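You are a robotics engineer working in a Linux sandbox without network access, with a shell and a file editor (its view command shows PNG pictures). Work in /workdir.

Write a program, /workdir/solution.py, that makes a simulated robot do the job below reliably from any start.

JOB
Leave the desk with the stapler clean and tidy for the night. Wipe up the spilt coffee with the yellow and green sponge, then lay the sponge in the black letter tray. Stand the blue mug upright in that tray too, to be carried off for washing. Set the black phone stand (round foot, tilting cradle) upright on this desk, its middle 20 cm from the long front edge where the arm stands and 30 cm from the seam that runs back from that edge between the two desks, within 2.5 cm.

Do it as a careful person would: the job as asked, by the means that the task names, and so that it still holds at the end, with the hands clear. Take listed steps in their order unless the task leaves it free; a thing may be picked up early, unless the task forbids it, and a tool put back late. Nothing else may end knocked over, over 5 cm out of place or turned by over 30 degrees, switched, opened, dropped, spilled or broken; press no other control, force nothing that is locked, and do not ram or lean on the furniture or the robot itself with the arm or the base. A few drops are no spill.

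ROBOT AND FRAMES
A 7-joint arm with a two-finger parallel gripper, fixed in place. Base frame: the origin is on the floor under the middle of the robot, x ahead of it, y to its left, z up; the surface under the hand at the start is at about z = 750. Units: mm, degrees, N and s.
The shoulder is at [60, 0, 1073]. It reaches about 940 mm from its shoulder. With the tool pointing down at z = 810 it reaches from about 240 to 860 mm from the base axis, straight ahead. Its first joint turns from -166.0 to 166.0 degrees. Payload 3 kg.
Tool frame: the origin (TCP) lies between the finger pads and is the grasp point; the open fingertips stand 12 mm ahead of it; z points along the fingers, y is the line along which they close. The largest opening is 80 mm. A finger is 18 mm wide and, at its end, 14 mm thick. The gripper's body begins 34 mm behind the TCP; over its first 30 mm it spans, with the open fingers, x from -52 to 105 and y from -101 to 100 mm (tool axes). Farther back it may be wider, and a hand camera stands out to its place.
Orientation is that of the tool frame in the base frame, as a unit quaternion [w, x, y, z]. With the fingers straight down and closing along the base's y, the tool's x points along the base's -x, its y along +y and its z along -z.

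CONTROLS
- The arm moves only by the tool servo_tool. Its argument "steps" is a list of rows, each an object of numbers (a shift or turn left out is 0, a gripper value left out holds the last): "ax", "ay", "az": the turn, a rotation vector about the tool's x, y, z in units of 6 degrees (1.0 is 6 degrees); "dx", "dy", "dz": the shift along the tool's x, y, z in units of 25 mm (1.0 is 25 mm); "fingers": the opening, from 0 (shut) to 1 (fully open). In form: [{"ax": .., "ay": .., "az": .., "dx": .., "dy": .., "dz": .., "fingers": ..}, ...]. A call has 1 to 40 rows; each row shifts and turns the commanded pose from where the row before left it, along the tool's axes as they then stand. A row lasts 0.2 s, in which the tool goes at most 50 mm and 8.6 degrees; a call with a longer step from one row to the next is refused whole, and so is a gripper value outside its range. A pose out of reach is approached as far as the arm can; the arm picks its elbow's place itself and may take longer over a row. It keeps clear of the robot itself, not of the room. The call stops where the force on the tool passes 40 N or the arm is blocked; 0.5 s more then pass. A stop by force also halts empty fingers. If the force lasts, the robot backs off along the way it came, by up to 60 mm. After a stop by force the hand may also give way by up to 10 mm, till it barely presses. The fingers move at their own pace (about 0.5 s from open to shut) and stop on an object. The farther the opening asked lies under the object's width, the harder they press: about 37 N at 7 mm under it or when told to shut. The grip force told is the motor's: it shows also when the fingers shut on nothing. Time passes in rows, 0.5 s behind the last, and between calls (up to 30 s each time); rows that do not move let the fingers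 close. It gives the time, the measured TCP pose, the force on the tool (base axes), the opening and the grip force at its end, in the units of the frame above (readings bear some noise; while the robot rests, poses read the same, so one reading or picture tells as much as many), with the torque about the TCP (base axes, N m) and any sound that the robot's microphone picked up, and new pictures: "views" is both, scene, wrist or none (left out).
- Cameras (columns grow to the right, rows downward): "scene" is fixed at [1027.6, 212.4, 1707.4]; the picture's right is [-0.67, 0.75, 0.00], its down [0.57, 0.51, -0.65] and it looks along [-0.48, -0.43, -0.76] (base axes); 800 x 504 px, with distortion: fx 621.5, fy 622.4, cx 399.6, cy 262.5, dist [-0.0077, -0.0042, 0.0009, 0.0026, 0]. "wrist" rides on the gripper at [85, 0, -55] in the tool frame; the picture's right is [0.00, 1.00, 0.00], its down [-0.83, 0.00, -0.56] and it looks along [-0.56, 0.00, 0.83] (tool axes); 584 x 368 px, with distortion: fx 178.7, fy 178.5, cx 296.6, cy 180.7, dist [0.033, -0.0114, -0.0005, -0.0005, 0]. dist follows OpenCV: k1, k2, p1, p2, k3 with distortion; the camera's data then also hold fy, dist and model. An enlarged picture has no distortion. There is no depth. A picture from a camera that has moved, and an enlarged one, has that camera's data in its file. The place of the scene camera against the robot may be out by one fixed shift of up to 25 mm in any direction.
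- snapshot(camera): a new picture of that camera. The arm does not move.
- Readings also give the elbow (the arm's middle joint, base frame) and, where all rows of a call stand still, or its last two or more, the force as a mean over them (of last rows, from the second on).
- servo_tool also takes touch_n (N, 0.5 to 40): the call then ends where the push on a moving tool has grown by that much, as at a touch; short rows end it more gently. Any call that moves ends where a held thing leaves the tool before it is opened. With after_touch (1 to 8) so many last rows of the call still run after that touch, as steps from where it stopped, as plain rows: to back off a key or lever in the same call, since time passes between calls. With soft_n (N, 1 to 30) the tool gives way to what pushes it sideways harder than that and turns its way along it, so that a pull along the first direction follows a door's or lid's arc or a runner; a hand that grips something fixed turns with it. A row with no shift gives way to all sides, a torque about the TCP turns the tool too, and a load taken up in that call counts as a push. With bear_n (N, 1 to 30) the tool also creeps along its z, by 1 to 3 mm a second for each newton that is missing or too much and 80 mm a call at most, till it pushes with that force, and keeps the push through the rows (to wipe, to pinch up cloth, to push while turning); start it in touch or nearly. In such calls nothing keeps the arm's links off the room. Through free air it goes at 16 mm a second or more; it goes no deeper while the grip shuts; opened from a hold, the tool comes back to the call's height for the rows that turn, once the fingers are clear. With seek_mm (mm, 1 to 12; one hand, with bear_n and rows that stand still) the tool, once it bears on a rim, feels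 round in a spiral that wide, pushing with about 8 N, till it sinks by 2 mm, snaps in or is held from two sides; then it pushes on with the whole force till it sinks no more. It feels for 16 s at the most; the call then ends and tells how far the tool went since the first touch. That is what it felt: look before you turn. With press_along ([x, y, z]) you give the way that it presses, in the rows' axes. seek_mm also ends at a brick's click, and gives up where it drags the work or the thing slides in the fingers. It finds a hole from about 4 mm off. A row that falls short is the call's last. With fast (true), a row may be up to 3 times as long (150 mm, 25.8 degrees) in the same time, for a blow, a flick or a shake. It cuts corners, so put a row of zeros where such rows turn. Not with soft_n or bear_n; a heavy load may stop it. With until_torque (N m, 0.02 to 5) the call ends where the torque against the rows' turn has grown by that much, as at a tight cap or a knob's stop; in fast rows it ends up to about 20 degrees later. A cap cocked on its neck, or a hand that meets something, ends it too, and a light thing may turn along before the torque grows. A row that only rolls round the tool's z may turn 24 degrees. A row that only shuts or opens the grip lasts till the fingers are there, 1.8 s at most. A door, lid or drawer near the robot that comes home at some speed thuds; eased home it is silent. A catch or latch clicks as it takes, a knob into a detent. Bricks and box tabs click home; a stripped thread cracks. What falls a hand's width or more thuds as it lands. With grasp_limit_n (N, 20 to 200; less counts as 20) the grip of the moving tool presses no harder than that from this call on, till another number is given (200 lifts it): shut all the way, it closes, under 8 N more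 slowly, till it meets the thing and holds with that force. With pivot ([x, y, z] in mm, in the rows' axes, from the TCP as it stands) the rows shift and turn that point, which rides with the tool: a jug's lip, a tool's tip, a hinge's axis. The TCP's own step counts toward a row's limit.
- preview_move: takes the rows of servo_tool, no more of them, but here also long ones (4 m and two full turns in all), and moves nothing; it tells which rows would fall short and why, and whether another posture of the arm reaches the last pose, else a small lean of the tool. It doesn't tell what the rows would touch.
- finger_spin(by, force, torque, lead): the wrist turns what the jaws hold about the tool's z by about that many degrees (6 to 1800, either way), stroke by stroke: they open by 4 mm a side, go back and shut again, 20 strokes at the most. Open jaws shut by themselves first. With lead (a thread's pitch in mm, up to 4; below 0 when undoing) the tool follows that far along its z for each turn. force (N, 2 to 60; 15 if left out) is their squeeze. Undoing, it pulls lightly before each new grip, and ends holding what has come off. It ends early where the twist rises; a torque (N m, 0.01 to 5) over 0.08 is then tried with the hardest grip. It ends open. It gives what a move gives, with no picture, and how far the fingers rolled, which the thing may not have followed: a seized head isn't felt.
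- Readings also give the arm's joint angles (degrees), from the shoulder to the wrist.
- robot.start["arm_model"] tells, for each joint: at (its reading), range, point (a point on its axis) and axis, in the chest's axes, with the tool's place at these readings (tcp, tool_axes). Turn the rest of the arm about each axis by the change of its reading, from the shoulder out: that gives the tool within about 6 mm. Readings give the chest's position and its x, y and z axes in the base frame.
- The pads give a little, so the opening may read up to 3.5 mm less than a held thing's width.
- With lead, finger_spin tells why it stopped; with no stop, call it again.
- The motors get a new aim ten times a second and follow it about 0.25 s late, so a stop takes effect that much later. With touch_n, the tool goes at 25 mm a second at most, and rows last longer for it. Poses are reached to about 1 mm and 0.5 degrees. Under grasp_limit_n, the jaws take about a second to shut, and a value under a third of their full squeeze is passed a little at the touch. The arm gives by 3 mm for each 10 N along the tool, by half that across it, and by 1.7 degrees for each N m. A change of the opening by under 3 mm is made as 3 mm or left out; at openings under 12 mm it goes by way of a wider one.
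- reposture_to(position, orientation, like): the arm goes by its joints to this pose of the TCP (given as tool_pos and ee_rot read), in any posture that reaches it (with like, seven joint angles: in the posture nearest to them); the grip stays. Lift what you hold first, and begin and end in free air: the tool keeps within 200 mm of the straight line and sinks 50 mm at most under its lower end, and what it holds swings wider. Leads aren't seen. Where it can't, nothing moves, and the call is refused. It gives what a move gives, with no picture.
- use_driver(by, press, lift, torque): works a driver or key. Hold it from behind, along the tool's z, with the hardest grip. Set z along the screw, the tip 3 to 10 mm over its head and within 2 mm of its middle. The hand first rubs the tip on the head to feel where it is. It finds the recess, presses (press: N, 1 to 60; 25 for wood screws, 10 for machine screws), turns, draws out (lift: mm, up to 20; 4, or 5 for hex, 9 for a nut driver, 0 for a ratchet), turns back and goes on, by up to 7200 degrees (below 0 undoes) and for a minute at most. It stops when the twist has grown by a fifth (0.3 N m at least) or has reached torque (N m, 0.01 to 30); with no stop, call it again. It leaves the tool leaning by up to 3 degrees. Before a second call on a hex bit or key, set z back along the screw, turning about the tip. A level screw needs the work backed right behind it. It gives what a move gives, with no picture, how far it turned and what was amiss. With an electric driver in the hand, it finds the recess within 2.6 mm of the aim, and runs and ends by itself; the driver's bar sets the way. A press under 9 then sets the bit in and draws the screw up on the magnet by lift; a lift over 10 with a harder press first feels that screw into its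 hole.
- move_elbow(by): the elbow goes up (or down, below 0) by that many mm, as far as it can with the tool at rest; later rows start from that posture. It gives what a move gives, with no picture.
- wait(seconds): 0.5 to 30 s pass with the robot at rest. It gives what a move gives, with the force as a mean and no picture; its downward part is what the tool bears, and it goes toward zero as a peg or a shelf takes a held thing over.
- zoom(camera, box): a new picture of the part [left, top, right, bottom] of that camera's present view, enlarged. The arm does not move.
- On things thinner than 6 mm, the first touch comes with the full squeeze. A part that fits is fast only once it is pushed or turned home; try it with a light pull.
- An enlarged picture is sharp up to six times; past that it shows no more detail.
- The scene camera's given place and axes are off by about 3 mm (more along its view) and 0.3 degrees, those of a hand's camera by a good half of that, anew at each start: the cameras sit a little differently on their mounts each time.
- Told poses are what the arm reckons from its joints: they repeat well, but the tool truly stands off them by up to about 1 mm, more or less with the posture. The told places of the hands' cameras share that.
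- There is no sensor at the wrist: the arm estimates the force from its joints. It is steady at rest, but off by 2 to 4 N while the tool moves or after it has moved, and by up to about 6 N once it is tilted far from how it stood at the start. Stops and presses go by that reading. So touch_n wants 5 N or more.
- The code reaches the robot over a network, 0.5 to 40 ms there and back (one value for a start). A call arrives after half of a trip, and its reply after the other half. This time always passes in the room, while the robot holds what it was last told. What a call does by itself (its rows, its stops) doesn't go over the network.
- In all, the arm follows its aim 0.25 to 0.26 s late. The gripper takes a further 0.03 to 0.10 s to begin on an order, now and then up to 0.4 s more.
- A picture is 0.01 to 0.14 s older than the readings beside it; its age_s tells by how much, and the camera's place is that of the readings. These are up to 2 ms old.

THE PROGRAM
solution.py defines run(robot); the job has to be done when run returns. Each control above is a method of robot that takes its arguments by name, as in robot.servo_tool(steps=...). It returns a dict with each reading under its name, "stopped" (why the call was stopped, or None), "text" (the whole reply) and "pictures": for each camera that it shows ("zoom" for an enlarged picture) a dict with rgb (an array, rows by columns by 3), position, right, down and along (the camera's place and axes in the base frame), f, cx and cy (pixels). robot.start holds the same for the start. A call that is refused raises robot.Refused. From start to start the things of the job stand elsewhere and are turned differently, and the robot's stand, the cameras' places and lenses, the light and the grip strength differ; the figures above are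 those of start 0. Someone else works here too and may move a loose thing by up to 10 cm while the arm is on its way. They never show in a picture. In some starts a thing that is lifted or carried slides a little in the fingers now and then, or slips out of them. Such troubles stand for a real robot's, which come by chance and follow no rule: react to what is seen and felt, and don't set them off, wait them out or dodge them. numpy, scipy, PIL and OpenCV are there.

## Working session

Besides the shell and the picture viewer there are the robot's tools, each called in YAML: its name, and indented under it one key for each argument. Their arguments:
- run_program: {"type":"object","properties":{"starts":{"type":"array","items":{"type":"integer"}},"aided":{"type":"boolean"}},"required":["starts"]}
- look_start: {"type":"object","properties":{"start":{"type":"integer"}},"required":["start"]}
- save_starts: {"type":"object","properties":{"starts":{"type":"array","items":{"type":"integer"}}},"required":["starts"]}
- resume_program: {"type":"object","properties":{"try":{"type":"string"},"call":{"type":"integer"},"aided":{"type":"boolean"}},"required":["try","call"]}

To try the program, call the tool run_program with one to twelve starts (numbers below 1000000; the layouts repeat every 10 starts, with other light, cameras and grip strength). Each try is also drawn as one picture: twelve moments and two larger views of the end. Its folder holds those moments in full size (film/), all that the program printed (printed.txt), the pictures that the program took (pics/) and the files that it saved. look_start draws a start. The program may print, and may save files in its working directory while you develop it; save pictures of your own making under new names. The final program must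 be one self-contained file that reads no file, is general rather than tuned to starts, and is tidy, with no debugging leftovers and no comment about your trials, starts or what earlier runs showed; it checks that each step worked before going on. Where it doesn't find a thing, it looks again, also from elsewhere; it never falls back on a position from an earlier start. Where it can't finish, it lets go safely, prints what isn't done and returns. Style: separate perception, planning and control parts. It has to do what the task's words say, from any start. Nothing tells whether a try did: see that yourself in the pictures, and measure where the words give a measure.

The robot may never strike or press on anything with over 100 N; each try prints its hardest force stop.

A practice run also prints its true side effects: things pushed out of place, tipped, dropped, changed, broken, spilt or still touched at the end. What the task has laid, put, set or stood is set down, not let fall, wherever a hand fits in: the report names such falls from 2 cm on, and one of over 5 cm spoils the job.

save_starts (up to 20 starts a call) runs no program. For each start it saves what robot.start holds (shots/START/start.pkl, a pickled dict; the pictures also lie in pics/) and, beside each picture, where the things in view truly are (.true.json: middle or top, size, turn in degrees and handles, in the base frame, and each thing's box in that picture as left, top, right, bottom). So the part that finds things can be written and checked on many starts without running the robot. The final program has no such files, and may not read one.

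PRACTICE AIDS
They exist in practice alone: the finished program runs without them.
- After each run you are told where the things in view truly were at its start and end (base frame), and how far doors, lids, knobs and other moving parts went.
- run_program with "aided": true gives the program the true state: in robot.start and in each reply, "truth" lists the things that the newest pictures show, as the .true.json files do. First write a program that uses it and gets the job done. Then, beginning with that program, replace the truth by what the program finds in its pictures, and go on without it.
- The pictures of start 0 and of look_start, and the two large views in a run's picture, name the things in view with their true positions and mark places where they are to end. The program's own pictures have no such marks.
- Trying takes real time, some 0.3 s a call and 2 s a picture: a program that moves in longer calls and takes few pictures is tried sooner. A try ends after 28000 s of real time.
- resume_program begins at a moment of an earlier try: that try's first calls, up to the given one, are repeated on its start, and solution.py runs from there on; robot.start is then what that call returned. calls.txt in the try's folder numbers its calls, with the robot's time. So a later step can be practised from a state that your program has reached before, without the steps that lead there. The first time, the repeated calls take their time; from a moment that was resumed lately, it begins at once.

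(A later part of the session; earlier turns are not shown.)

```bash
cd /workdir; cat dev/src/30_planning.py
```

```text
# ======================================================================================
# Planning
# ======================================================================================

LEAST_CLEARANCE = 4.0
AMPLE_CLEARANCE = 20.0
TRAVEL_CLEARANCE = 22.0
LONGEST_STRETCH = 714.0

# tool: the hand's pose in the thing's frame. hold: the thing's pose in the tool frame, once
# gripped. closed: the opening to ask for. width: what the opening should then read.
Grip = namedtuple("Grip", "tool hold opening closed width cost")
Load = namedtuple("Load", "kind hold")


def azimuth(tool):
    return heading(place(tool) - SHOULDER)


def twist(tool):
    """The hand's yaw against the arm's direction, unwrapped as the last joint's range allows."""
    return wrap(heading(tool[..., :3, 1]) - 90.0 - azimuth(tool), -135.0)


def tilt_of(tool):
    return np.degrees(np.arctan2(-tool[..., 2, 0], -tool[..., 2, 2]))


def wrist_state(tool):
    """The arm's stretch and the wrist's bend and roll at these poses, with the forearm unturned."""
    x, y, z = np.moveaxis(apply(inverse(tool), SHOULDER[None])[..., 0, :], -1, 0)
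    along, across = -z - WRIST_TO_TCP, np.hypot(x, y) - WRIST_OFFSET
    stretch = np.hypot(along, across)
    corner = np.arccos(np.clip((stretch ** 2 + FOREARM ** 2 - UPPER_ARM ** 2) / (2 * stretch * FOREARM), -1.0, 1.0))
    bend = np.degrees(np.arctan2(across, along) - corner) - FOREARM_CRANK
    return stretch, bend, twist(tool) + wrap(np.degrees(np.arctan2(y, x)) - twist(tool))


def reach_margin(tool):
    """How far poses lie inside the arm's stretch and its wrist's ranges, roughly in mm."""
    stretch, bend, roll = wrist_state(tool)
    return np.minimum.reduce([LONGEST_STRETCH - stretch, stretch - 240.0, bend + 25.0,
                              2.0 * (roll + 105.0), 2.0 * (195.0 - roll)])


class Chain:
    """The arm's joints, from the robot's own model of them."""

    def __init__(self, model):
        self.zero, self.points, self.limits = (np.array(model[name], float) for name in ("at", "point", "range"))
        self.axes = model["axis"] / np.linalg.norm(model["axis"], axis=1, keepdims=True)
        self.tool = shift(*model["tcp"])
        self.tool[:3, :3] = np.transpose(model["tool_axes"])

    def forward(self, joints):
        """The tool's pose, its Jacobian (lengths in forearms) and the elbow's height over the shoulder."""
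        frame, points, axes = np.eye(4), [], []
        for point, axis, angle in zip(self.points, self.axes, joints - self.zero):
            points.append(apply(frame, point[None])[0])
            axes.append(frame[:3, :3] @ axis)
            spin = np.eye(4)
            spin[:3, :3] = Rotation.from_rotvec(axis * angle, degrees=True).as_matrix()
            frame = frame @ shift(*point) @ spin @ shift(*-point)
        tool = frame @ self.tool
        return tool, np.hstack([np.cross(axes, place(tool) - points) / FOREARM, axes]).T, points[3][2] - points[1][2]

    def slack(self, joints):
        """How far the joints are from the ends of their ranges, at least."""
        return min((joints - self.limits[:, 0]).min(), (self.limits[:, 1] - joints).min())

    def straightening(self, joints, enough=15.0):
        """Postures, close to each other, that keep the tool in place and turn the forearm back
        to its middle, as far as the joints' ranges allow and the elbow stays up."""
        aim, jacobian, elbow = self.forward(joints)
        postures, least_slack = [], min(self.slack(joints), 6.0)
        while abs(joints[4]) > enough and len(postures) < 60:
            free = np.linalg.svd(jacobian)[2][-1]
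            joints = joints - 4.0 * free * np.sign(free[4] * joints[4])
            tool, jacobian, height = self.forward(joints)
            error = np.r_[(place(aim) - place(tool)) / FOREARM, Rotation.from_matrix(aim[:3, :3] @ tool[:3, :3].T).as_rotvec()]
            joints = joints + np.degrees(np.linalg.lstsq(jacobian, error, rcond=None)[0])
            if self.slack(joints) < least_slack or height < elbow - 80.0:
                break
            postures.append(joints)
        return postures[::-1][::6][::-1]


@functools.lru_cache(maxsize=None)
def finger_points(opening):
    return surface_points(fingers(opening), 6.0)


def body_points(opening, load=None):
    """Points over the hand and what it holds, in the tool frame."""
    held = [apply(load.hold, load.kind.points)] if load else []
    return np.vstack([HAND_POINTS, finger_points(round(opening))] + held)


class Room:
    """The desk and what stands on it: the things of the job, and points on all the rest."""

    def __init__(self, desk):
        self.desk = desk
        self.things = {}
        self.spill = None
        self.clutter = np.empty((0, 3))

    def map_clutter(self, points, centre):
        """Renews the clutter round centre from the raised points that belong to no thing of the
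        job, filled in down to the desk."""
        for name, pose in self.things.items():
            points = points[cKDTree(apply(pose, KINDS[name].points)).query(points)[0] > 11.0]
        points = points[self.desk.holds(points, 10.0)]
        kept = self.clutter[np.linalg.norm((self.clutter - centre)[:, :2], axis=1) > 100.0]
        points = np.vstack([kept] + [points - depth * UP for depth in np.arange(0.0, 100.0, 6.0)])
        points = points[points[:, 2] > DESK_Z]
        self.clutter = points[np.unique(np.round(points / 3.0), axis=0, return_index=True)[1]]

    def in_tray(self, points):
        return "tray" in self.things and bool((tray_gap(self.things["tray"], np.atleast_2d(points)) > -3.0).all())

    def others(self, name):
        """Points on all things of the job but this one."""
        return np.vstack([np.empty((0, 3))] + [
            apply(pose, KINDS[other].points) for other, pose in self.things.items() if other != name])

    def parts_of_others(self, name):
        return [apply(pose, part) for other, pose in self.things.items() if other != name for part in KINDS[other].parts]

    def gauge(self, body, without=None):
        """A function that gives the clearance of a body (tool frame) at a stack of tool poses."""
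        solid = np.vstack([self.clutter, self.others(without)])
        tree, top = cKDTree(solid), solid[:, 2].max(initial=DESK_Z)

        def clearance(tools):
            points = apply(tools, body)
            u, z = self.desk.uv(points)[0], points[..., 2]
            partition = np.maximum(self.desk.depth - PARTITION_BEFORE_SEAM - u, z - DESK_Z - PARTITION_HEIGHT)
            chairs = np.maximum(u + CHAIRS_FROM_EDGE, z - CHAIRS_TOP)
            gaps = np.minimum(np.minimum(partition, chairs), 2.0 * AMPLE_CLEARANCE)
            low = z < top + 1.5 * AMPLE_CLEARANCE
            gaps[low] = np.minimum(gaps[low], tree.query(points[low], distance_upper_bound=1.5 * AMPLE_CLEARANCE)[0])
            return gaps.min(-1)

        return clearance


def comfort(clearance, reach):
    """Worth of a pose by its margins; minus infinity where one of them is too small."""
    worth = 2.0 * np.minimum(clearance, AMPLE_CLEARANCE) + 0.5 * np.minimum(reach, 30.0)
    return np.where((clearance >= LEAST_CLEARANCE) & (reach >= 0.0), worth, -np.inf)


# ---- Paths -----------------------------------------------------------------------------

def between(start, end, step=15.0):
    """Tool poses along a straight line, bent outward where it would come close to the robot."""
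    swing = wrap(azimuth(end) - azimuth(start))
    yaw_change = swing + twist(end) - twist(start)
    tilt_change = tilt_of(end) - tilt_of(start)
    length = max(np.linalg.norm(place(end) - place(start)), 3.5 * np.hypot(yaw_change, tilt_change))
    share = np.linspace(0.0, 1.0, int(length / step) + 2)
    points = place(start) + share[:, None] * (place(end) - place(start))
    radius = np.linalg.norm((points - SHOULDER)[:, :2], axis=1)
    least = min(radius[0], radius[-1], 380.0)
    points[:, :2] = SHOULDER[:2] + (points - SHOULDER)[:, :2] * np.maximum(least / radius, 1.0)[:, None]
    return tool_pose(points, azimuth(start) + twist(start) + share * yaw_change, tilt_of(start) + share * tilt_change)


def through(poses, step=15.0):
    return np.concatenate([poses[0][None]] + [between(a, b, step)[1:] for a, b in zip(poses, poses[1:])])


def plan_route(room, start, end, body):
    """Poses from start to end that rise just enough to clear everything on the way, or None."""
    clearance = room.gauge(body)

    def backed_off(tool):
        points = apply(tool, body)
        depth = room.desk.uv(points[points[:, 2] < DESK_Z + PARTITION_HEIGHT + 10.0])[0].max(initial=0.0)
        return moved(tool, -max(depth + 45.0 - room.desk.depth, 0.0) * room.desk.inward)

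    line = through([start, backed_off(start), backed_off(end), end])
    along = np.r_[0.0, np.cumsum(np.linalg.norm(np.diff(place(line), axis=0), axis=1))]
    at_ends = np.maximum(clearance(np.array([start, end])), 0.5) - 0.5
    wanted = np.minimum.reduce([np.full(len(line), TRAVEL_CLEARANCE), at_ends[0] + 0.3 * along,
                                at_ends[1] + 0.3 * (along[-1] - along)])
    rise = np.zeros(len(line))
    blocked = clearance(line) < wanted
    while blocked.any():
        rise[blocked] += 10.0
        if rise.max() > 300.0:
            return None
        blocked[blocked] = clearance(moved(line[blocked], rise[blocked, None] * UP)) < wanted[blocked]
    steps_apart = np.abs(np.arange(len(line))[:, None] - np.arange(len(line)))
    rise = (rise - 20.0 * np.maximum(steps_apart - 1, 0)).max(1)
    return np.concatenate([start[None], moved(line, rise[:, None] * UP), end[None]])


def plan_viewpoint(room, target, height, body, side=0.0, back=0.0, aim=10.0, about=0.0):
    """A tool pose from which the hand's camera looks at the target from this height, as nearly
    from above as can be but for the offsets side and back; aim turns the camera past it, and
    about turns the hand round."""
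    facing = heading(target - SHOULDER)
    further, swing, lift = combinations(np.arange(-150.0, 420.0, 15.0), (0.0, -25.0, 25.0), (0.0, 12.0))
    camera = target + height * UP - (back + further)[:, None] * direction(facing) + side * direction(facing + 90.0)
    ahead = ((target - camera) * direction(facing + about + swing)).sum(1)
    tilt = np.clip(np.degrees(np.arctan2(ahead, height)) - CAMERA_SLANT + aim, -20.0, 15.0) + lift
    tools = tool_pose(camera, facing + about + swing, tilt) @ shift(*-CAMERA_AT)
    clearance = room.gauge(body)
    return next((tool for tool in tools[np.argsort(np.abs(further) + np.abs(swing) + 3.0 * lift)]
                 if reach_margin(tool) > 8.0 and clearance(tool) > TRAVEL_CLEARANCE), None)


# ---- Grasps ----------------------------------------------------------------------------

def sponge_grips():
    """Across its width, squeezed only as far as it needs."""
    for yaw, tilt in itertools.product((0.0, 180.0), (0.0, -8.0, 8.0, -16.0, 16.0, -24.0, 24.0)):
        tool = tool_pose((0.0, 0.0, 22.0 + 0.1 * abs(tilt)), yaw, tilt)
        yield Grip(tool, inverse(tool), FULL_OPENING, 25.0, 28.0, 0.4 * abs(tilt))


def mug_grips():
    """By the wall, one finger inside, away from the handle."""
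    for angle, side, tilt in itertools.product(np.arange(60.0, 301.0, 15.0), (-90.0, 90.0),
                                               (0.0, -10.0, 10.0, -18.0, 18.0, -25.0, 25.0, 32.0)):
        height = MUG_HEIGHT - 22.0 + 0.25 * abs(tilt)
        tool = tool_pose((MUG_RADIUS - 2.0) * direction(angle) + height * UP, angle + side, tilt)
        yield Grip(tool, inverse(tool), 36.0, 0.0, 6.0, 0.3 * abs(tilt) + 3.0 * abs(np.sin(np.radians(angle))))


def stand_grips():
    """By the cradle's plate. Fingers that close askew of its faces turn it square to them;
    fingers that close nearly along it take it by its edges."""
    for yaw, tilt, z, short in itertools.product(np.arange(0.0, 360.0, 4.0), (0, 12, 18, 22, 26, 30, 35, 40, 45),
                                                 (53.0, 57.0, 61.0), (0.0, 6.0)):
        skew = abs(wrap(2.0 * yaw) / 2.0)
        cost = 0.1 * tilt + 0.8 * (z - 53.0) + 0.4 * short
        tool = tool_pose(np.array([0.0, STAND_PLATE_Y, z]) - short * direction(yaw), yaw, tilt)
        if skew <= 56.0:
            square = 180.0 * round(yaw / 180.0)
            held = tool_pose(np.array([0.0, STAND_PLATE_Y, z]) - short * direction(square), square, tilt)
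            yield Grip(tool, inverse(held), 36.0 + 12.0 * (skew // 16.0), 0.0, 9.0, cost + 0.18 * skew)
        elif skew >= 68.0:
            tool = moved(tool, (0.0, 3.0, 0.0))
            yield Grip(tool, inverse(tool), 74.0, 0.0, 51.0, cost + 5.0 + 0.4 * (90.0 - skew) + 0.6 * short)


@functools.lru_cache(maxsize=None)
def grips_of(name):
    return list({"sponge": sponge_grips, "mug": mug_grips, "phone stand": stand_grips}[name]())


def hover_over(kind, pose, tool):
    """The tool raised till its fingertips are well above the thing."""
    top = apply(pose, kind.points)[:, 2].max()
    return moved(tool, (top + 45.0 - place(tool)[..., 2:]) * UP)


def rank_grips(room, kind, failed):
    """(worth, grip) for the grips that the hand has room and reach for, best first. Grips like
    those that have failed count for less."""
    pose, grips, own = room.things[kind.name], grips_of(kind.name), cKDTree(kind.points)
    tools = pose @ np.array([grip.tool for grip in grips])
    reach = np.minimum(reach_margin(tools), reach_margin(hover_over(kind, pose, tools)))
    gauges = {opening: room.gauge(body_points(opening), kind.name) for opening in {grip.opening for grip in grips}}
    ranked = [(float(comfort(gauges[grip.opening](tool), margin)) - grip.cost
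               - 12.0 * sum(angle_between(grip.tool, other.tool) < 10.0 for other in failed), grip)
              for grip, tool, margin in zip(grips, tools, reach) if margin >= 0.0]
    for worth, grip in sorted(ranked, key=lambda entry: -entry[0]):
        if worth > -np.inf and own.query(apply(grip.tool, HAND_POINTS))[0].min() > LEAST_CLEARANCE:
            yield worth, grip


# ---- Places ----------------------------------------------------------------------------

def tray_gap(tray, points):
    """Distance of points inside the tray from its nearest wall."""
    local = np.abs(apply(inverse(tray), points))
    return np.minimum(TRAY_HALF_X - local[..., 0], TRAY_HALF_Y - local[..., 1]) - TRAY_WALL


def tray_places(room, kind):
    """Poses for a thing on the tray's floor, and what speaks against each. The sponge leaves
    the mug a place within reach."""
    tray = room.things["tray"]
    x, y, yaw = combinations(np.arange(-72.0, 73.0, 12.0), np.arange(-120.0, 121.0, 15.0), np.arange(0.0, 360.0, 15.0))
    poses = tray @ standing(x, y, TRAY_FLOOR, yaw)
    corners = np.vstack(kind.parts)
    outline = apply(poses, corners[ConvexHull(corners[:, :2]).vertices])
    gap = tray_gap(tray, outline).min(-1)
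    cost = 0.5 * np.maximum(25.0 - gap, 0.0)
    if kind.name == "sponge":
        free = place(poses[(yaw == 0.0) & (tray_gap(tray, place(poses)) > MUG_RADIUS + 18.0)])
        beyond = np.abs(apply(inverse(poses), free)[..., :2]) - (SPONGE_LENGTH / 2, SPONGE_WIDTH / 2)
        left_over = np.linalg.norm(np.maximum(beyond, 0.0), axis=-1) > MUG_RADIUS + 25.0
        nearest = np.where(left_over, np.linalg.norm((free - SHOULDER)[:, :2], axis=1), 2000.0).min(1)
        cost += 0.4 * np.maximum(nearest - 800.0, 0.0)
    usable = (gap > 12.0) & room.desk.holds(place(poses), 50.0)
    return poses[usable], cost[usable]


def goal_places(room):
    """Poses for the phone stand at its goal; it may face any way."""
    yaws = np.arange(0.0, 360.0, 10.0)
    return standing(*room.desk.point(GOAL_FROM_EDGE, GOAL_FROM_SEAM), yaws), np.zeros(len(yaws))


def spare_places(room):
    """Poses on the open desk, well away from the tray, the spill and the phone stand's goal."""
    u, v, yaw = combinations(np.arange(80.0, 421.0, 40.0), np.arange(80.0, DESK_LENGTH - 80.0, 40.0), np.arange(0.0, 360.0, 30.0))
    points = room.desk.point(u, v)
    taken = np.array([room.spill.mean(0), room.desk.point(GOAL_FROM_EDGE, GOAL_FROM_SEAM)])
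    free = (cKDTree(taken).query(points)[0] > 130.0) & (tray_gap(room.things["tray"], points) < -150.0)
    return standing(*points[free].T, yaw[free]), np.zeros(free.sum())


def plan_release(room, load, opening, places, start, count=40):
    """The worth and the tool pose of the best of the places for setting the load down, or None."""
    poses, cost = places
    tools = poses @ inverse(load.hold)
    reach = np.minimum(reach_margin(tools), reach_margin(moved(tools, 90.0 * UP)))
    cost = cost + 0.03 * np.abs(twist(tools) - twist(start)) + 0.02 * distance(tools, start)
    order = np.argsort(cost - comfort(AMPLE_CLEARANCE, reach))[:(reach >= 0.0).sum()]
    clearance = room.gauge(body_points(opening, load), load.kind.name)
    ranked = []
    for batch in (order[i:i + count] for i in range(0, min(len(order), 12 * count), count)):
        gaps = clearance(tools[batch])
        ranked += zip(comfort(gaps, reach[batch]) - cost[batch], tools[batch])
        if gaps.max() > 12.0:
            break
    for worth, tool in sorted(ranked, key=lambda entry: -entry[0])[:count]:
        if worth > -np.inf and reach_margin(between(moved(start, 60.0 * UP), moved(tool, 60.0 * UP), 40.0)).min() > -5.0:
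            return worth, tool
    return None


def plan_grasp(room, kind, places, failed):
    """The best grip for taking a thing to one of the places, or None."""
    plans = []
    for worth, grip in rank_grips(room, kind, failed):
        if len(plans) >= 16 or (len(plans) >= 5 and max(total for total, _ in plans) > worth + 45.0):
            break
        start = room.things[kind.name] @ grip.tool
        release = plan_release(room, Load(kind, grip.hold), grip.opening, places, start)
        if release:
            plans.append((worth + release[0] - 0.02 * abs(twist(start) - 45.0), grip))
    return max(plans, key=lambda plan: plan[0])[1] if plans else None


# ---- Wiping ----------------------------------------------------------------------------

def plan_wipe(room, load, opening):
    """Tool poses at the turns of one round of strokes over the spill, or None."""
    clearance = room.gauge(body_points(opening, load), "sponge")
    plans = []
    for yaw, overrun in zip(*combinations(np.arange(0.0, 360.0, 15.0), (25.0, 10.0, -10.0))):
        frame = standing(*room.spill.mean(0), yaw)
        local = apply(inverse(frame), room.spill)
        low, high = local.min(0), local.max(0)
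        inset = min(16.0, (high[1] - low[1]) / 2)
        lanes = np.linspace(low[1] + inset, high[1] - inset, int((high[1] - low[1] - 2 * inset) / 22.0) + 2)
        ends = (low[0] - overrun, high[0] + overrun, low[0] - overrun)
        x, y = np.array([(end, lane) for lane in lanes for end in ends]).T
        tools = frame @ shift(x, y, 0.0) @ inverse(load.hold)
        reach = reach_margin(tools).min()
        if reach >= 0.0 and room.desk.holds(place(tools), 20.0).all():
            worth = comfort(clearance(through(tools, 30.0)).min(), reach)
            plans.append((worth + 0.3 * overrun - 0.02 * abs(twist(tools[0]) - 45.0) - len(lanes), tools))
    worth, tools = max(plans, key=lambda plan: plan[0], default=(-np.inf, None))
    return tools if worth > -np.inf else None
```

```bash
cd /workdir; cat dev/src/40_control.py dev/devwrap.py dev/ed.py dev/lib.py dev/sp.py
```

```text
# ======================================================================================
# Control
# ======================================================================================

ROWS_PER_CALL = 40
ROW_SHIFT_UNIT, ROW_TURN_UNIT = 25.0, 6.0
SURE_TOUCH = 16.0


def rows_along(poses, longest, widest=7.5):
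    """Servo rows from pose to pose, none longer than longest or turning by more than widest."""
    rows = []
    for a, b in zip(poses, poses[1:]):
        way = a[:3, :3].T @ (place(b) - place(a))
        spin = Rotation.from_matrix(a[:3, :3].T @ b[:3, :3]).as_rotvec()
        size = max(np.linalg.norm(way) / longest, np.degrees(np.linalg.norm(spin)) / widest)
        count = int(np.ceil(size - 1e-3))
        for i in range(count):
            step = Rotation.from_rotvec(-spin * i / count).apply(way) / count / ROW_SHIFT_UNIT
            angles = np.degrees(spin) / count / ROW_TURN_UNIT
            rows.append(dict(zip(("dx", "dy", "dz", "ax", "ay", "az"), map(float, (*step, *angles)))))
    return rows


class Arm:
    """The robot's controls in terms of poses, and what its hand holds."""

    def __init__(self, robot):
        self.robot = robot
        self.state = robot.start
        self.chain = Chain(robot.start["arm_model"])
        self.load = None
        self.camera_offset = np.zeros(3)

    @property
    def tool(self):
        pose = shift(*np.array(self.state["tool_pos"], float))
        pose[:3, :3] = Rotation.from_quat(np.roll(self.state["ee_rot"], -1)).as_matrix()
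        return pose

    @property
    def opening(self):
        return float(self.state["width"])

    @property
    def body(self):
        return body_points(self.opening, self.load)

    @property
    def is_gripping(self):
        return self.opening > 2.5 and self.state["finger_force"] > 4.0

    def call(self, control, **arguments):
        try:
            return getattr(self.robot, control)(**arguments)
        except self.robot.Refused as refusal:
            raise Setback(f"the robot refused a call: {refusal}") from refusal

    def servo(self, poses, step, **options):
        """Goes through the poses; tells why it stopped on the way, if it did."""
        rows = rows_along([self.tool, *poses], step)
        for first in range(0, len(rows), ROWS_PER_CALL):
            self.state = self.call("servo_tool", steps=rows[first:first + ROWS_PER_CALL], **options)
            if self.load and not self.is_gripping:
                raise Setback(f"the {self.load.kind.name} has slipped out of the fingers")
            if self.state["stopped"]:
                return self.state["stopped"]
        return None

    def follow(self, poses, step=35.0):
        """Goes through the poses, and makes sure that it has arrived."""
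        stopped = self.servo(poses, step)
        if not stopped and self.misses(poses[-1], 2.5, 1.0):
            stopped = self.servo(poses[-1:], 10.0)
        if stopped or self.misses(poses[-1], 6.0, 3.0):
            raise Setback(stopped or "the arm fell short of its aim")

    def misses(self, pose, length, angle):
        return np.linalg.norm(place(self.tool) - place(pose)) > length or angle_between(self.tool, pose) > angle

    def sweep(self, route):
        """Follows a route through free air. Where the wrist is nearly straight, the servo would
        wind up the forearm, so there it goes by stages and unwinds it between them."""
        stages = 1 + len(route) // 7 if wrist_state(route)[1].min() < 30.0 else 1
        for stage in np.array_split(route, stages):
            if stages > 1:
                self.unwind()
            self.follow(stage)

    def unwind(self):
        joints = np.array(self.state["joint angles"], float)
        if abs(joints[4]) > 42.0:
            pose = {"position": list(self.state["tool_pos"]), "orientation": list(self.state["ee_rot"])}
            for posture in self.chain.straightening(joints):
                self.state = self.call("reposture_to", like=posture.tolist(), **pose)

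    def rise(self, z, step=12.0):
        self.follow([moved(self.tool, max(z - place(self.tool)[2], 0.0) * UP)], step)

    def feel_down(self, pose, force=5.0):
        """Sinks slowly toward a pose; tells whether it touched something first. The force reading
        wanders, so a touch well short of the pose counts only if it comes twice at one height."""
        for _ in range(4):
            if not self.servo([pose], 3.0, touch_n=force):
                return False
            touch = self.tool
            if place(touch)[2] - place(pose)[2] < SURE_TOUCH:
                return True
            self.servo([moved(touch, 4.0 * UP)], 4.0)
            if self.servo([moved(touch, -5.0 * UP)], 2.0, touch_n=force):
                return True
        return True

    def set_fingers(self, opening):
        self.state = self.call("servo_tool", steps=[{"fingers": opening / FULL_OPENING}])

    def view(self, picture):
        hand = [apply(self.tool, part) for part in [PALM] + fingers(self.opening)]
        return View(picture, hand, self.camera_offset)

    def look(self):
        """The hand camera's whole view."""
        return self.view(self.call("snapshot", camera="wrist")["pictures"]["wrist"])

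    def look_closer(self, target, width):
        """An enlargement of the hand camera's view that shows this width round the target."""
        lens = self.robot.start["pictures"]["wrist"]
        whole = np.array(np.shape(lens["rgb"])[1::-1])
        x, y, depth = apply(inverse(self.tool @ CAMERA), target[None])[0]
        size = whole * np.clip(width * lens["f"] / depth / whole[1], 0.25, 0.9)
        corner = np.clip(np.array([x, y]) * lens["f"] / depth + (lens["cx"], lens["cy"]) - size / 2, 0.0, whole - size)
        box = [int(value) for value in (*corner, *(corner + size))]
        return self.view(self.call("zoom", camera="wrist", box=box)["pictures"]["zoom"])

    def look_from_room(self):
        return View(self.call("snapshot", camera="scene")["pictures"]["scene"])


# ---- development wrapper ----
import pickle, time, traceback, sys, io
np.set_printoptions(precision=1, suppress=True, linewidth=200)
_LOG=open('log.txt','w'); _PICS=[]; _CNT=[0]; _ROB=[None]; _JOB=[None]; _TRUTH={}
def _log(*a):
    print('[%3d %5.1f]'%(_CNT[0],_ROB[0].clock),*a,file=_LOG); _LOG.flush()
def _ps(p):
    return '(%.1f %.1f %.1f y%.0f l%.0f)'%(*place(p),yaw_of(p),lean_of(p))
def _ts(p):
    return '(%.1f %.1f %.1f tw%.0f t%.0f)'%(*place(p),twist(p),tilt_of(p))
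class _Proxy:
    def __init__(s,r): s.r=r; s.start=r.start; s.Refused=r.Refused; s.clock=0.; s.last=r.start; s.note(r.start)
    def note(s,out):
        for t in out.get('truth',[]) or []:
            c=t.get('centre'); n=t['name']
            if c is None or n not in('sponge','mug','phone stand','letter tray','stapler','phone clamp','camera ball head'): continue
            key=np.array(list(c)+[t.get('yaw') or 0,t.get('tilt') or 0],float)
            if n not in _TRUTH: _TRUTH[n]=key
            if np.abs(_TRUTH[n]-key).max()>1.5 and _ROB[0]: _log('      TRUTH',n,key.astype(int).tolist()); _TRUTH[n]=key
    def __getattr__(s,name):
        f=getattr(s.r,name)
        def call(**kw):
            out=f(**kw); _CNT[0]+=1; s.clock=out.get('clock',s.clock)
            if name=='reposture_to': _log('   REPOSTURE',np.round(kw['like']).astype(int).tolist(),np.round(out['joint angles']).astype(int).tolist(),out['stopped'] or '')
            if name=='servo_tool':
                s.last=out
                _log('   servo',len(kw['steps']),{k:v for k,v in kw.items() if k not in('steps','press_along')} or '',np.round(out['tool_pos']).astype(int).tolist()[:2],out['tool_pos'][2],'F',np.round(out['wrist_force']).astype(int).tolist(),'w',out['width'],out['finger_force'],'q',np.round(out['joint angles']).astype(int).tolist(),(out['stopped'] or '').replace('the force on the tool changed by as much as was asked','TOUCH')[:110],out.get('sound') or '')
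                if 'sound' in out['text'].lower() or 'hear' in out['text'].lower(): _log('   TEXT',out['text'][:400].replace('\n',' | '))
            if name=='preview_move' and out.get('would fall short'): _log('   preview',str(out.get('would fall short'))[:200])
            for k,p in (out.get('pictures') or {}).items():
                a=_JOB[0].arm
                _PICS.append(dict(p,call=_CNT[0],cam=k,T=a.tool,offset=a.camera_offset,width=a.opening,load=a.load and (a.load.kind.name,a.load.hold),truth=out.get('truth'),rgb=cv2.imencode('.jpg',np.ascontiguousarray(p['rgb']),[1,97])[1]))
            s.note(out)
            return out
        return call
def _wrap_fn(name,fmt):
    f=globals()[name]
    def g(*a,**k):
        t=time.process_time(); r=f(*a,**k); _log(' ',name,fmt(a,r),'%.1fs'%(time.process_time()-t)); return r
    globals()[name]=g
_sg=lambda a,r:'%s %s m%.2f s%.2f g%.2f'%(a[0].name,_ps(r.pose),r.match,r.seen,r.gain)
_wrap_fn('fit_standing',_sg)
_wrap_fn('fit_near',lambda a,r:_sg(a,r)+' d%.1f'%distance(r.pose,a[2]))
def _held(a,r):
    d=inverse(a[2])@r.pose@inverse(a[3]); return _sg(a,r)+' dx%.1f dz%.1f rot%.1f'%(d[0,3],d[2,3],np.degrees(np.arctan2(d[0,2],d[0,0])))
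_wrap_fn('fit_held',_held)
_wrap_fn('find_desk',lambda a,r:r and (r.corner,'yaw %.2f depth %.1f'%(r.yaw,r.depth)))
_wrap_fn('find_spill',lambda a,r:None if r is None else (r.mean(0),len(r)*4))
_wrap_fn('coffee_left',lambda a,r:'%.3f %.2f'%r)
_wrap_fn('raised_points',lambda a,r:len(r))
_wrap_fn('plan_grasp',lambda a,r:a[1].name+(' op%.0f width%.0f %s clear %.0f reach %.0f'%(r.opening,r.width,_ts(a[0].things[a[1].name]@r.tool),a[0].gauge(body_points(r.opening),a[1].name)(a[0].things[a[1].name]@r.tool),reach_margin(a[0].things[a[1].name]@r.tool)) if r else ' NONE'))
_wrap_fn('camera_offset',lambda a,r:r)
_wrap_fn('measure_depth',lambda a,r:'%.1f'%r)
_wrap_fn('plan_wipe',lambda a,r:None if r is None else (len(r),_ts(r[0])))
def _wrap_m(C,name):
    f=getattr(C,name)
    def g(self,*a,**k):
        _log(name.upper(),*[x for x in a if isinstance(x,str)])
        try: return f(self,*a,**k)
        except Setback as e:
            if not hasattr(e,'seen'): e.seen=1; _log('!! SETBACK',e)
            raise
    g.__name__=name; setattr(C,name,g)
for _C in (Job,Scout):
    for _n in [n for n in vars(_C) if n in ('survey','locate','pick_up','set_down','free_hand','wipe_up','overview','desk_is_clean','is_in_tray','stand_is_in_place','let_go','right')]: _wrap_m(_C,_n)
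_init=Job.__init__
def _init2(self,r): _init(self,r); _JOB[0]=self
Job.__init__=_init2
_run=run
def run(robot):
    p=_Proxy(robot); _ROB[0]=p; t=time.time()
    try: _run(p)
    except Exception: _log(traceback.format_exc()); print(traceback.format_exc()[-600:])
    finally:
        j=_JOB[0]; R=j.room
        pickle.dump(dict(pics=_PICS,start=robot.start,spill=R and R.spill,desk=R and vars(R.desk),things=R and R.things,clutter=R and R.clutter),open('dev.pkl','wb'))
        _log('END real %.0f s'%(time.time()-t))
def sub(path, old, new, count=1):
    s=open(path).read(); assert old in s,(path,old[:60]); open(path,'w').write(s.replace(old,new,count))
def cut(path, start, end, new):
    s=open(path).read(); i=s.index(start); j=s.index(end,i) if end else len(s); open(path,'w').write(s[:i]+new+s[j:])
g='/workdir/dev/src/10_geometry.py'; p='/workdir/dev/src/20_perception.py'; l='/workdir/dev/src/30_planning.py'; c='/workdir/dev/src/40_control.py'; j='/workdir/dev/src/50_job.py'
import glob,pickle,time,sys,os
src=''.join(open(f).read() for f in sorted(glob.glob('/workdir/dev/src/*.py')))
open('/workdir/dev/sol.py','w').write(src)
from sol import *
import viz
np.set_printoptions(precision=2, suppress=True, linewidth=160)
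def tool_of(p):
    T=np.eye(4); T[:3,3]=p['tool'][0]; T[:3,:3]=p['tool'][1]; return T
def mkview(p):
    if 'tool' not in p: return View(p)
    return View(p,[apply(tool_of(p),x) for x in [PALM]+fingers(p.get('width',80))])
def load(s):
    d=pickle.load(open(f'/workdir/runs/008_start{s}/data.pkl','rb'))
    return d
def cen(t): return np.array(t.get('centre',t.get('top')),float)
def truepose(name,T):
    if name=='sponge':
        c=np.array(T[name]['corners']); e=[c[1]-c[0]+c[2]-c[3],c[2]-c[1]+c[3]-c[0]]; e=max(e,key=lambda v:np.linalg.norm(v[:2]))
        return standing(*cen(T[name])[:2],750,heading(e))
    if name=='mug':
        y=T[name]['yaw']; return standing(*(cen(T[name])-19*direction(y))[:2],750,y)
    t=T['letter tray' if name=='tray' else name]; return standing(*cen(t)[:2],750,t['yaw'])
def truedesk(T):
    t=T['front right desk']; yaw=t['yaw']+90; inw=direction(yaw); al=direction(yaw-90)
    return Desk(cen(t)-290*inw-600*al,inw,al,612)
def overlay(v,kind,pose,im=None,col=(0,0,255)):
    if im is None: im=np.clip(v.colour[:,:,::-1]*(170/v.white),0,255).astype(np.uint8).copy(); im[v.valid==0]//=2
    m=v.silhouette([apply(pose,p) for p in kind.parts],[apply(pose,h) for h in kind.holes])
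    c,_=cv2.findContours(m,cv2.RETR_LIST,cv2.CHAIN_APPROX_NONE); cv2.drawContours(im,c,-1,col,1); return im
def devload(run):
    d=pickle.load(open(glob.glob(f'/workdir/runs/{run}*/dev.pkl')[-1] if not os.path.isdir(run) else run+'/dev.pkl','rb'))
    for p in d['pics']: p['rgb']=cv2.imdecode(p['rgb'],1)
    d['by']={p['call']:p for p in d['pics']}
    return d
def devview(p,load=False):
    if p['cam']=='scene': return View(p)
    parts=[PALM]+fingers(p['width'])
    if load and p['load']: parts+=[apply(p['load'][1],x) for x in KINDS[p['load'][0]].parts]
    return View(p,[apply(p['T'],x) for x in parts],p.get('offset',np.zeros(3)))
from lib import *
ims=[]; cache={}
for a in sys.argv[1:]:
    if not a.isdigit(): d=devload(a); tag=a[-3:]; continue
    p=d['by'][int(a)]; im=p['rgb'][:,:,::-1].copy(); cv2.putText(im,tag+':'+a,(5,20),0,0.7,(0,0,255),2); ims.append(im)
viz.tile(ims,3 if len(ims)!=4 else 2,'t.png',W=584)
```

```bash
cd /workdir; cat dev/src/50_job.py
```

```text
# ======================================================================================
# The job
# ======================================================================================

TRIES = 6
CARRY_HEIGHT = 32.0
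WIPE_PRESS = 2.0
WIPE_ROUNDS = 4
CLEAN_BROWNNESS = 0.05

# How a thing is looked at: the camera's height, the width shown, the camera's offsets (side,
# back), the match that settles it and the least match that counts.
Inspection = namedtuple("Inspection", "height width offsets sure fair")
INSPECTIONS = {
    "sponge": Inspection(280.0, 300.0, [(0.0, 30.0)], 0.8, 0.72),
    "mug": Inspection(300.0, 300.0, [(-80.0, 110.0), (80.0, 110.0)], 0.75, 0.66),
    "tray": Inspection(420.0, 600.0, [(0.0, 60.0)], 0.76, 0.68),
    "phone stand": Inspection(280.0, 280.0, [(-60.0, 70.0), (60.0, 70.0), (60.0, 190.0), (-60.0, 190.0)], 0.82, 0.74)}

Step = namedtuple("Step", "name do holds")


class Scout:
    """Moves the hand about, and keeps the model of the room true to what its camera sees."""

    def __init__(self, arm):
        self.arm = arm
        self.room = None
        self.doubted = set()
        self.leeway = dict.fromkeys(KINDS, 1.0)

    def travel(self, end):
        route = plan_route(self.room, self.arm.tool, end, self.arm.body)
        if route is None:
            raise Setback("there is no free way")
        self.arm.sweep(route[1:] if self.arm.load else np.concatenate([route[1:-1:2], route[-2:]]))

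    def move_to_view(self, target, height, **offsets):
        viewpoint = plan_viewpoint(self.room, target, height, self.arm.body, **offsets)
        if viewpoint is None:
            raise Setback("there is no place to look from")
        self.travel(viewpoint)

    def move_high_up(self, facing):
        facing = np.clip(facing, -150.0, 150.0)
        viewpoint = tool_pose(SHOULDER + 400.0 * direction(facing) + 110.0 * UP, facing, -13.0)
        if self.room:
            self.travel(viewpoint)
        else:
            self.arm.rise(1120.0, 35.0)
            self.arm.sweep(between(self.arm.tool, viewpoint, 35.0)[1:])

    def view_from_high_up(self, facing):
        self.move_high_up(facing)
        return self.arm.look()

    def overview(self):
        return [self.view_from_high_up(heading(self.room.desk.point(300.0, v) - SHOULDER)) for v in (300.0, 600.0, 950.0)]

    def find_landmark(self):
        """A point on the right desk, which is the one that bears the sponge and the mug."""
        facing = azimuth(self.arm.tool)
        for swing in (None, 0.0, -45.0, 45.0, -90.0, 90.0):
            view = self.arm.look_from_room() if swing is None else self.view_from_high_up(facing + swing)
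            landmarks = [point for name in ("sponge", "mug")
                         for point in patches([view], KINDS[name].tint, DESK_Z + 30.0, 1500.0)[:1]
                         if np.linalg.norm(point - SHOULDER) < 1100.0]
            if landmarks:
                return np.mean(landmarks, 0)
        raise Setback("neither the sponge nor the mug is to be seen")

    def survey(self):
        """Finds the desk and all that stands on it."""
        self.room = None
        self.arm.set_fingers(FULL_OPENING)
        inside, views = self.find_landmark(), []
        for swing in (35.0, 5.0, -25.0, 65.0, -55.0):
            views.append(self.view_from_high_up(heading(inside - SHOULDER) + swing))
            offset = camera_offset(views, self.arm.tool, self.arm.opening) if len(views) >= 3 else None
            if offset is not None:
                self.arm.camera_offset = self.arm.camera_offset + offset
                for view in views:
                    view.position = view.position + view.axes @ offset
                break
        desk = find_desk(views, inside)
        if desk is None:
            raise Setback("the desk's edge and seam are not to be seen")
        self.room = Room(desk)
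        for name in ("tray", "sponge", "mug", "phone stand"):
            self.locate(name, views)
        self.locate_spill(views)

    def locate_spill(self, views):
        spill = find_spill(views, self.room.desk)
        if spill is not None:
            close_views = []
            for side in (-60.0, 60.0):
                self.move_to_view(spill.mean(0), 280.0, side=side, back=30.0)
                close_views.append(self.arm.look())
            spill = find_spill(close_views, self.room.desk)
        if spill is None:
            raise Setback("the spill is not to be seen")
        self.room.spill = spill

    def isolate(self, view, kind, spot):
        """The view less the other things that could hide this one, or pass for it."""
        if kind.tint == "black":
            return view.without(parts=self.room.parts_of_others(kind.name))
        others = self.room.others(kind.name)
        return view.without(others[view.nearer(others, spot)])

    def likely_spots(self, kind, views, near=None):
        """Where the views show something of the thing's colour and size on the desk."""
        def area(points):
            on_desk = self.room.desk.holds(points, -30.0 if kind.tint != "black" else 5.0)
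            return on_desk & (near is None or np.linalg.norm((points - near)[..., :2], axis=-1) < 140.0)

        if kind.tint != "black":
            return [spot for spot in patches(views, kind.tint, DESK_Z + kind.height / 2, 600.0) if area(spot)][:3]
        views = [self.isolate(view, kind, near) for view in views]
        if kind.name == "tray":
            return black_spots(views, area, 110.0, 200.0, DESK_Z + 20.0)
        return black_spots(views, area, 22.0, 110.0 if near is None else 20.0, DESK_Z + 8.0)

    def inspect(self, kind, spot):
        """Looks closely round a spot. Gives the best sighting of the thing there, if any, and the views."""
        inspection, target, views = INSPECTIONS[kind.name], np.array([spot[0], spot[1], DESK_Z + 20.0]), []
        for side, back in inspection.offsets:
            self.move_to_view(target, inspection.height, side=side, back=back)
            views.append(self.arm.look_closer(target - 25.0 * self.room.desk.inward, inspection.width))
        spots = self.likely_spots(kind, views, target)
        if not spots:
            return None, views
        level = DESK_Z + TRAY_FLOOR * (kind.name != "tray" and self.room.in_tray(spots[0]))
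        sighting = fit_standing(kind, [self.isolate(view, kind, spots[0]) for view in views], spots, shift(0.0, 0.0, level))
        return sighting if sighting.seen > 0.55 and sighting.match > inspection.fair else None, views

    def locate(self, name, views=None):
        """Finds a thing where it was last seen, or else wherever the desk shows its like."""
        kind, room, found = KINDS[name], self.room, []

        def spots():
            if name in room.things:
                yield place(room.things[name])
            yield from self.likely_spots(kind, views or self.overview())[:4]

        for spot in spots():
            sighting, close_views = self.inspect(kind, spot)
            if sighting and np.linalg.norm((place(sighting.pose) - spot)[:2]) > 60.0:
                sighting, close_views = self.inspect(kind, place(sighting.pose))
            if sighting:
                found.append((sighting, close_views))
                if sighting.match > INSPECTIONS[name].sure:
                    break
        if not found:
            raise Setback(f"the {name} is not to be found")
        sighting, close_views = max(found, key=lambda entry: entry[0].match)
        if name in self.doubted and distance(sighting.pose, room.things[name]) < 6.0:
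            self.leeway[name] *= 2.5
        self.doubted.discard(name)
        room.things[name] = sighting.pose
        if name == "phone stand":
            room.desk.depth = measure_depth(close_views, room.desk)
            bare_views = [view.without(parts=room.parts_of_others(None)) for view in close_views]
            room.map_clutter(raised_points(bare_views, place(sighting.pose)), place(sighting.pose))
        return sighting.pose

    def past_load(self, view):
        load = self.arm.load
        return view.without(apply(self.arm.tool @ load.hold, load.kind.points), radius=7.0) if load else view

    def check_surroundings(self, view):
        """Makes sure that the things near the hand still are where they were seen."""
        view = self.past_load(view)
        for name, pose in self.room.things.items():
            kind, away = KINDS[name], distance(pose, self.arm.tool) - KINDS[name].radius
            if away < 150.0:
                clear_view = unobstructed(view, kind, pose, np.vstack([self.room.clutter, self.room.others(name)]))
                if has_moved(kind, clear_view, pose, self.leeway[name] * max(1.0, away / 40.0)):
                    self.doubted.add(name)
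        if self.doubted:
            raise Setback(f"the {' and the '.join(sorted(self.doubted))} may have been moved")


class Job:
    """The steps of the job, the checks on them, and the handling that they share."""

    def __init__(self, robot):
        self.arm = Arm(robot)
        self.scout = Scout(self.arm)
        self.failed_grips = {name: [] for name in KINDS}

    @property
    def room(self):
        return self.scout.room

    # ---- Handling ----------------------------------------------------------------------

    def places_for(self, kind):
        return goal_places(self.room) if kind.name == "phone stand" else tray_places(self.room, kind)

    def pick_up(self, name):
        """Takes a thing in such a grip that it can be set down where it belongs."""
        kind, arm, scout = KINDS[name], self.arm, self.scout
        for other in sorted(scout.doubted - {name} | ({"tray"} if name == "mug" else set())):
            scout.locate(other)
        pose = scout.locate(name)
        grip = plan_grasp(self.room, kind, self.places_for(kind), self.failed_grips[name])
        if grip is None:
            raise Setback(f"there is no way to take the {name}")
        grasp = pose @ grip.tool
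        self.failed_grips[name].append(grip)
        arm.set_fingers(grip.opening)
        scout.travel(hover_over(kind, pose, grasp))
        scout.check_surroundings(arm.look())
        if arm.feel_down(grasp, 7.0) and arm.misses(grasp, 4.0, 3.0):
            raise Setback(f"the hand met something on its way down to the {name}")
        scout.check_surroundings(arm.look())
        arm.set_fingers(grip.closed)
        if abs(arm.opening - grip.width) > 5.0 or not arm.is_gripping:
            arm.set_fingers(grip.opening)
            raise Setback(f"the fingers did not get the {name}")
        self.failed_grips[name].pop()
        arm.load = Load(kind, grip.hold)
        del self.room.things[name]
        arm.rise(place(grasp)[2] + CARRY_HEIGHT, 8.0)
        self.update_hold(arm.look())

    def update_hold(self, view):
        """Measures how a rigid thing now sits between the fingers; tells whether it has slid."""
        arm, (kind, hold) = self.arm, self.arm.load
        if kind.name == "sponge":
            return False
        pose = arm.tool @ hold
        solids = np.vstack([self.room.clutter, self.room.others(kind.name)])
        sighting = fit_held(kind, unobstructed(view, kind, pose, solids), arm.tool, hold)
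        slid = np.linalg.norm(place(sighting.pose) - place(pose)) > 5.0 or angle_between(sighting.pose, pose) > 5.0
        if slid and sighting.match > 0.8 and sighting.seen > 0.5 and sighting.gain > 0.04:
            arm.load = Load(kind, inverse(arm.tool) @ sighting.pose)
            return True
        return False

    def set_down(self, places, watchful=True):
        """Carries the load to the best of the places, lowers it till it stands, and lets go."""
        arm, kind = self.arm, self.arm.load.kind
        for _ in range(3):
            plan = plan_release(self.room, arm.load, self.opening_to_let_go(), places, arm.tool)
            if plan is None:
                raise Setback(f"there is no place for the {kind.name}")
            release = plan[1]
            in_tray = self.room.in_tray(place(release @ arm.load.hold))
            self.scout.travel(moved(release, (TRAY_HEIGHT + 20.0 if in_tray else CARRY_HEIGHT) * UP))
            view = arm.look()
            if not self.update_hold(view):
                break
        if watchful:
            self.scout.check_surroundings(view)
        if not arm.feel_down(moved(release, -10.0 * UP)):
            raise Setback(f"the {kind.name} found nothing to stand on")
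        if place(arm.tool)[2] - place(release)[2] > 20.0:
            self.scout.doubted.add("tray")
            raise Setback(f"the {kind.name} met something on its way down")
        self.let_go()

    def opening_to_let_go(self):
        return FULL_OPENING if self.arm.load.kind.name == "sponge" else min(self.arm.opening + 30.0, FULL_OPENING)

    def let_go(self):
        arm, kind = self.arm, self.arm.load.kind
        pose = arm.tool @ arm.load.hold
        level = DESK_Z + TRAY_FLOOR * self.room.in_tray(place(pose))
        arm.set_fingers(self.opening_to_let_go())
        arm.load = None
        self.room.things[kind.name] = standing(*place(pose)[:2], level, yaw_of(pose))
        arm.rise(level + kind.height + 45.0)

    def free_hand(self):
        """After a setback: sets down what the hand still holds, and lifts the hand clear."""
        arm = self.arm
        if arm.load and arm.is_gripping:
            try:
                arm.rise(place(arm.tool)[2] + 15.0)
                self.set_down(spare_places(self.room), watchful=False)
            except Setback:
                if arm.load and arm.is_gripping:
                    arm.feel_down(moved(arm.tool, (DESK_Z - place(arm.tool)[2]) * UP))
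        if arm.load:
            self.let_go()
        arm.rise(DESK_Z + 140.0)

    # ---- The steps and their checks ----------------------------------------------------

    def wipe_up(self):
        arm = self.arm
        self.pick_up("sponge")
        strokes = plan_wipe(self.room, arm.load, arm.opening)
        if strokes is None:
            raise Setback("there is no room to wipe")
        self.scout.travel(moved(strokes[0], CARRY_HEIGHT * UP))
        arm.unwind()
        self.scout.check_surroundings(arm.look())
        for _ in range(WIPE_ROUNDS):
            if not arm.feel_down(moved(strokes[0], -10.0 * UP)):
                raise Setback("the sponge did not meet the desk")
            pressed = moved(strokes, (place(arm.tool)[2] - WIPE_PRESS - place(strokes[0])[2]) * UP)
            if apply(pressed[0], finger_points(round(arm.opening)))[:, 2].min() < DESK_Z + 2.5:
                raise Setback("the sponge has slid up between the fingers")
            arm.follow(pressed, 16.0)
            arm.rise(place(arm.tool)[2] + 12.0)
            strokes = strokes[::-1]

    def desk_is_clean(self):
        spill = self.room.spill
        self.scout.move_to_view(spill.mean(0), 185.0, back=20.0, aim=24.0)
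        brownness, seen = coffee_left(self.scout.past_load(self.arm.look()), spill)
        return brownness < CLEAN_BROWNNESS and seen > 0.8

    def put_away(self, name):
        if not self.arm.load:
            self.pick_up(name)
        self.set_down(self.places_for(KINDS[name]))

    def is_in_tray(self, name):
        if self.arm.load:
            return False
        self.scout.locate("tray")
        return self.room.in_tray(apply(self.scout.locate(name), KINDS[name].points))

    def stand_is_in_place(self):
        goal = self.room.desk.point(GOAL_FROM_EDGE, GOAL_FROM_SEAM)
        return np.linalg.norm(place(self.scout.locate("phone stand")) - goal) < GOAL_TOLERANCE / 2

    def steps(self):
        steps = [Step("wipe up the coffee", self.wipe_up, self.desk_is_clean)]
        steps += [Step(f"put the {name} in the tray", functools.partial(self.put_away, name),
                       functools.partial(self.is_in_tray, name)) for name in ("sponge", "mug")]
        return steps + [Step("set the phone stand at its place", functools.partial(self.put_away, "phone stand"),
                             self.stand_is_in_place)]

    def attempt(self, step, done=False):
        """Does a step, unless it is done, till its check passes; tells whether that came about."""
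        for _ in range(TRIES):
            try:
                if not done:
                    step.do()
                if step.holds():
                    return True
                raise Setback("its check failed")
            except Setback as setback:
                print(f"Setback in trying to {step.name}: {setback}.")
                done = False
                with contextlib.suppress(Setback):
                    self.free_hand()
        return False

    def carry_out(self):
        """Does the job and then checks it all once more; gives the names of the steps left undone."""
        steps = self.steps()
        if not self.attempt(Step("survey the desk", self.scout.survey, lambda: True)):
            return [step.name for step in steps]
        done = [self.attempt(step) for step in steps]
        done = [worked and self.attempt(step, done=True) for step, worked in zip(steps, done)]
        with contextlib.suppress(Setback):
            self.free_hand()
            self.scout.move_high_up(azimuth(self.arm.tool))
        return [step.name for step, worked in zip(steps, done) if not worked]


def run(robot):
    undone = Job(robot).carry_out()
    print("Not done: " + "; ".join(undone) + "." if undone else "The desk is clean and tidy.")
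```

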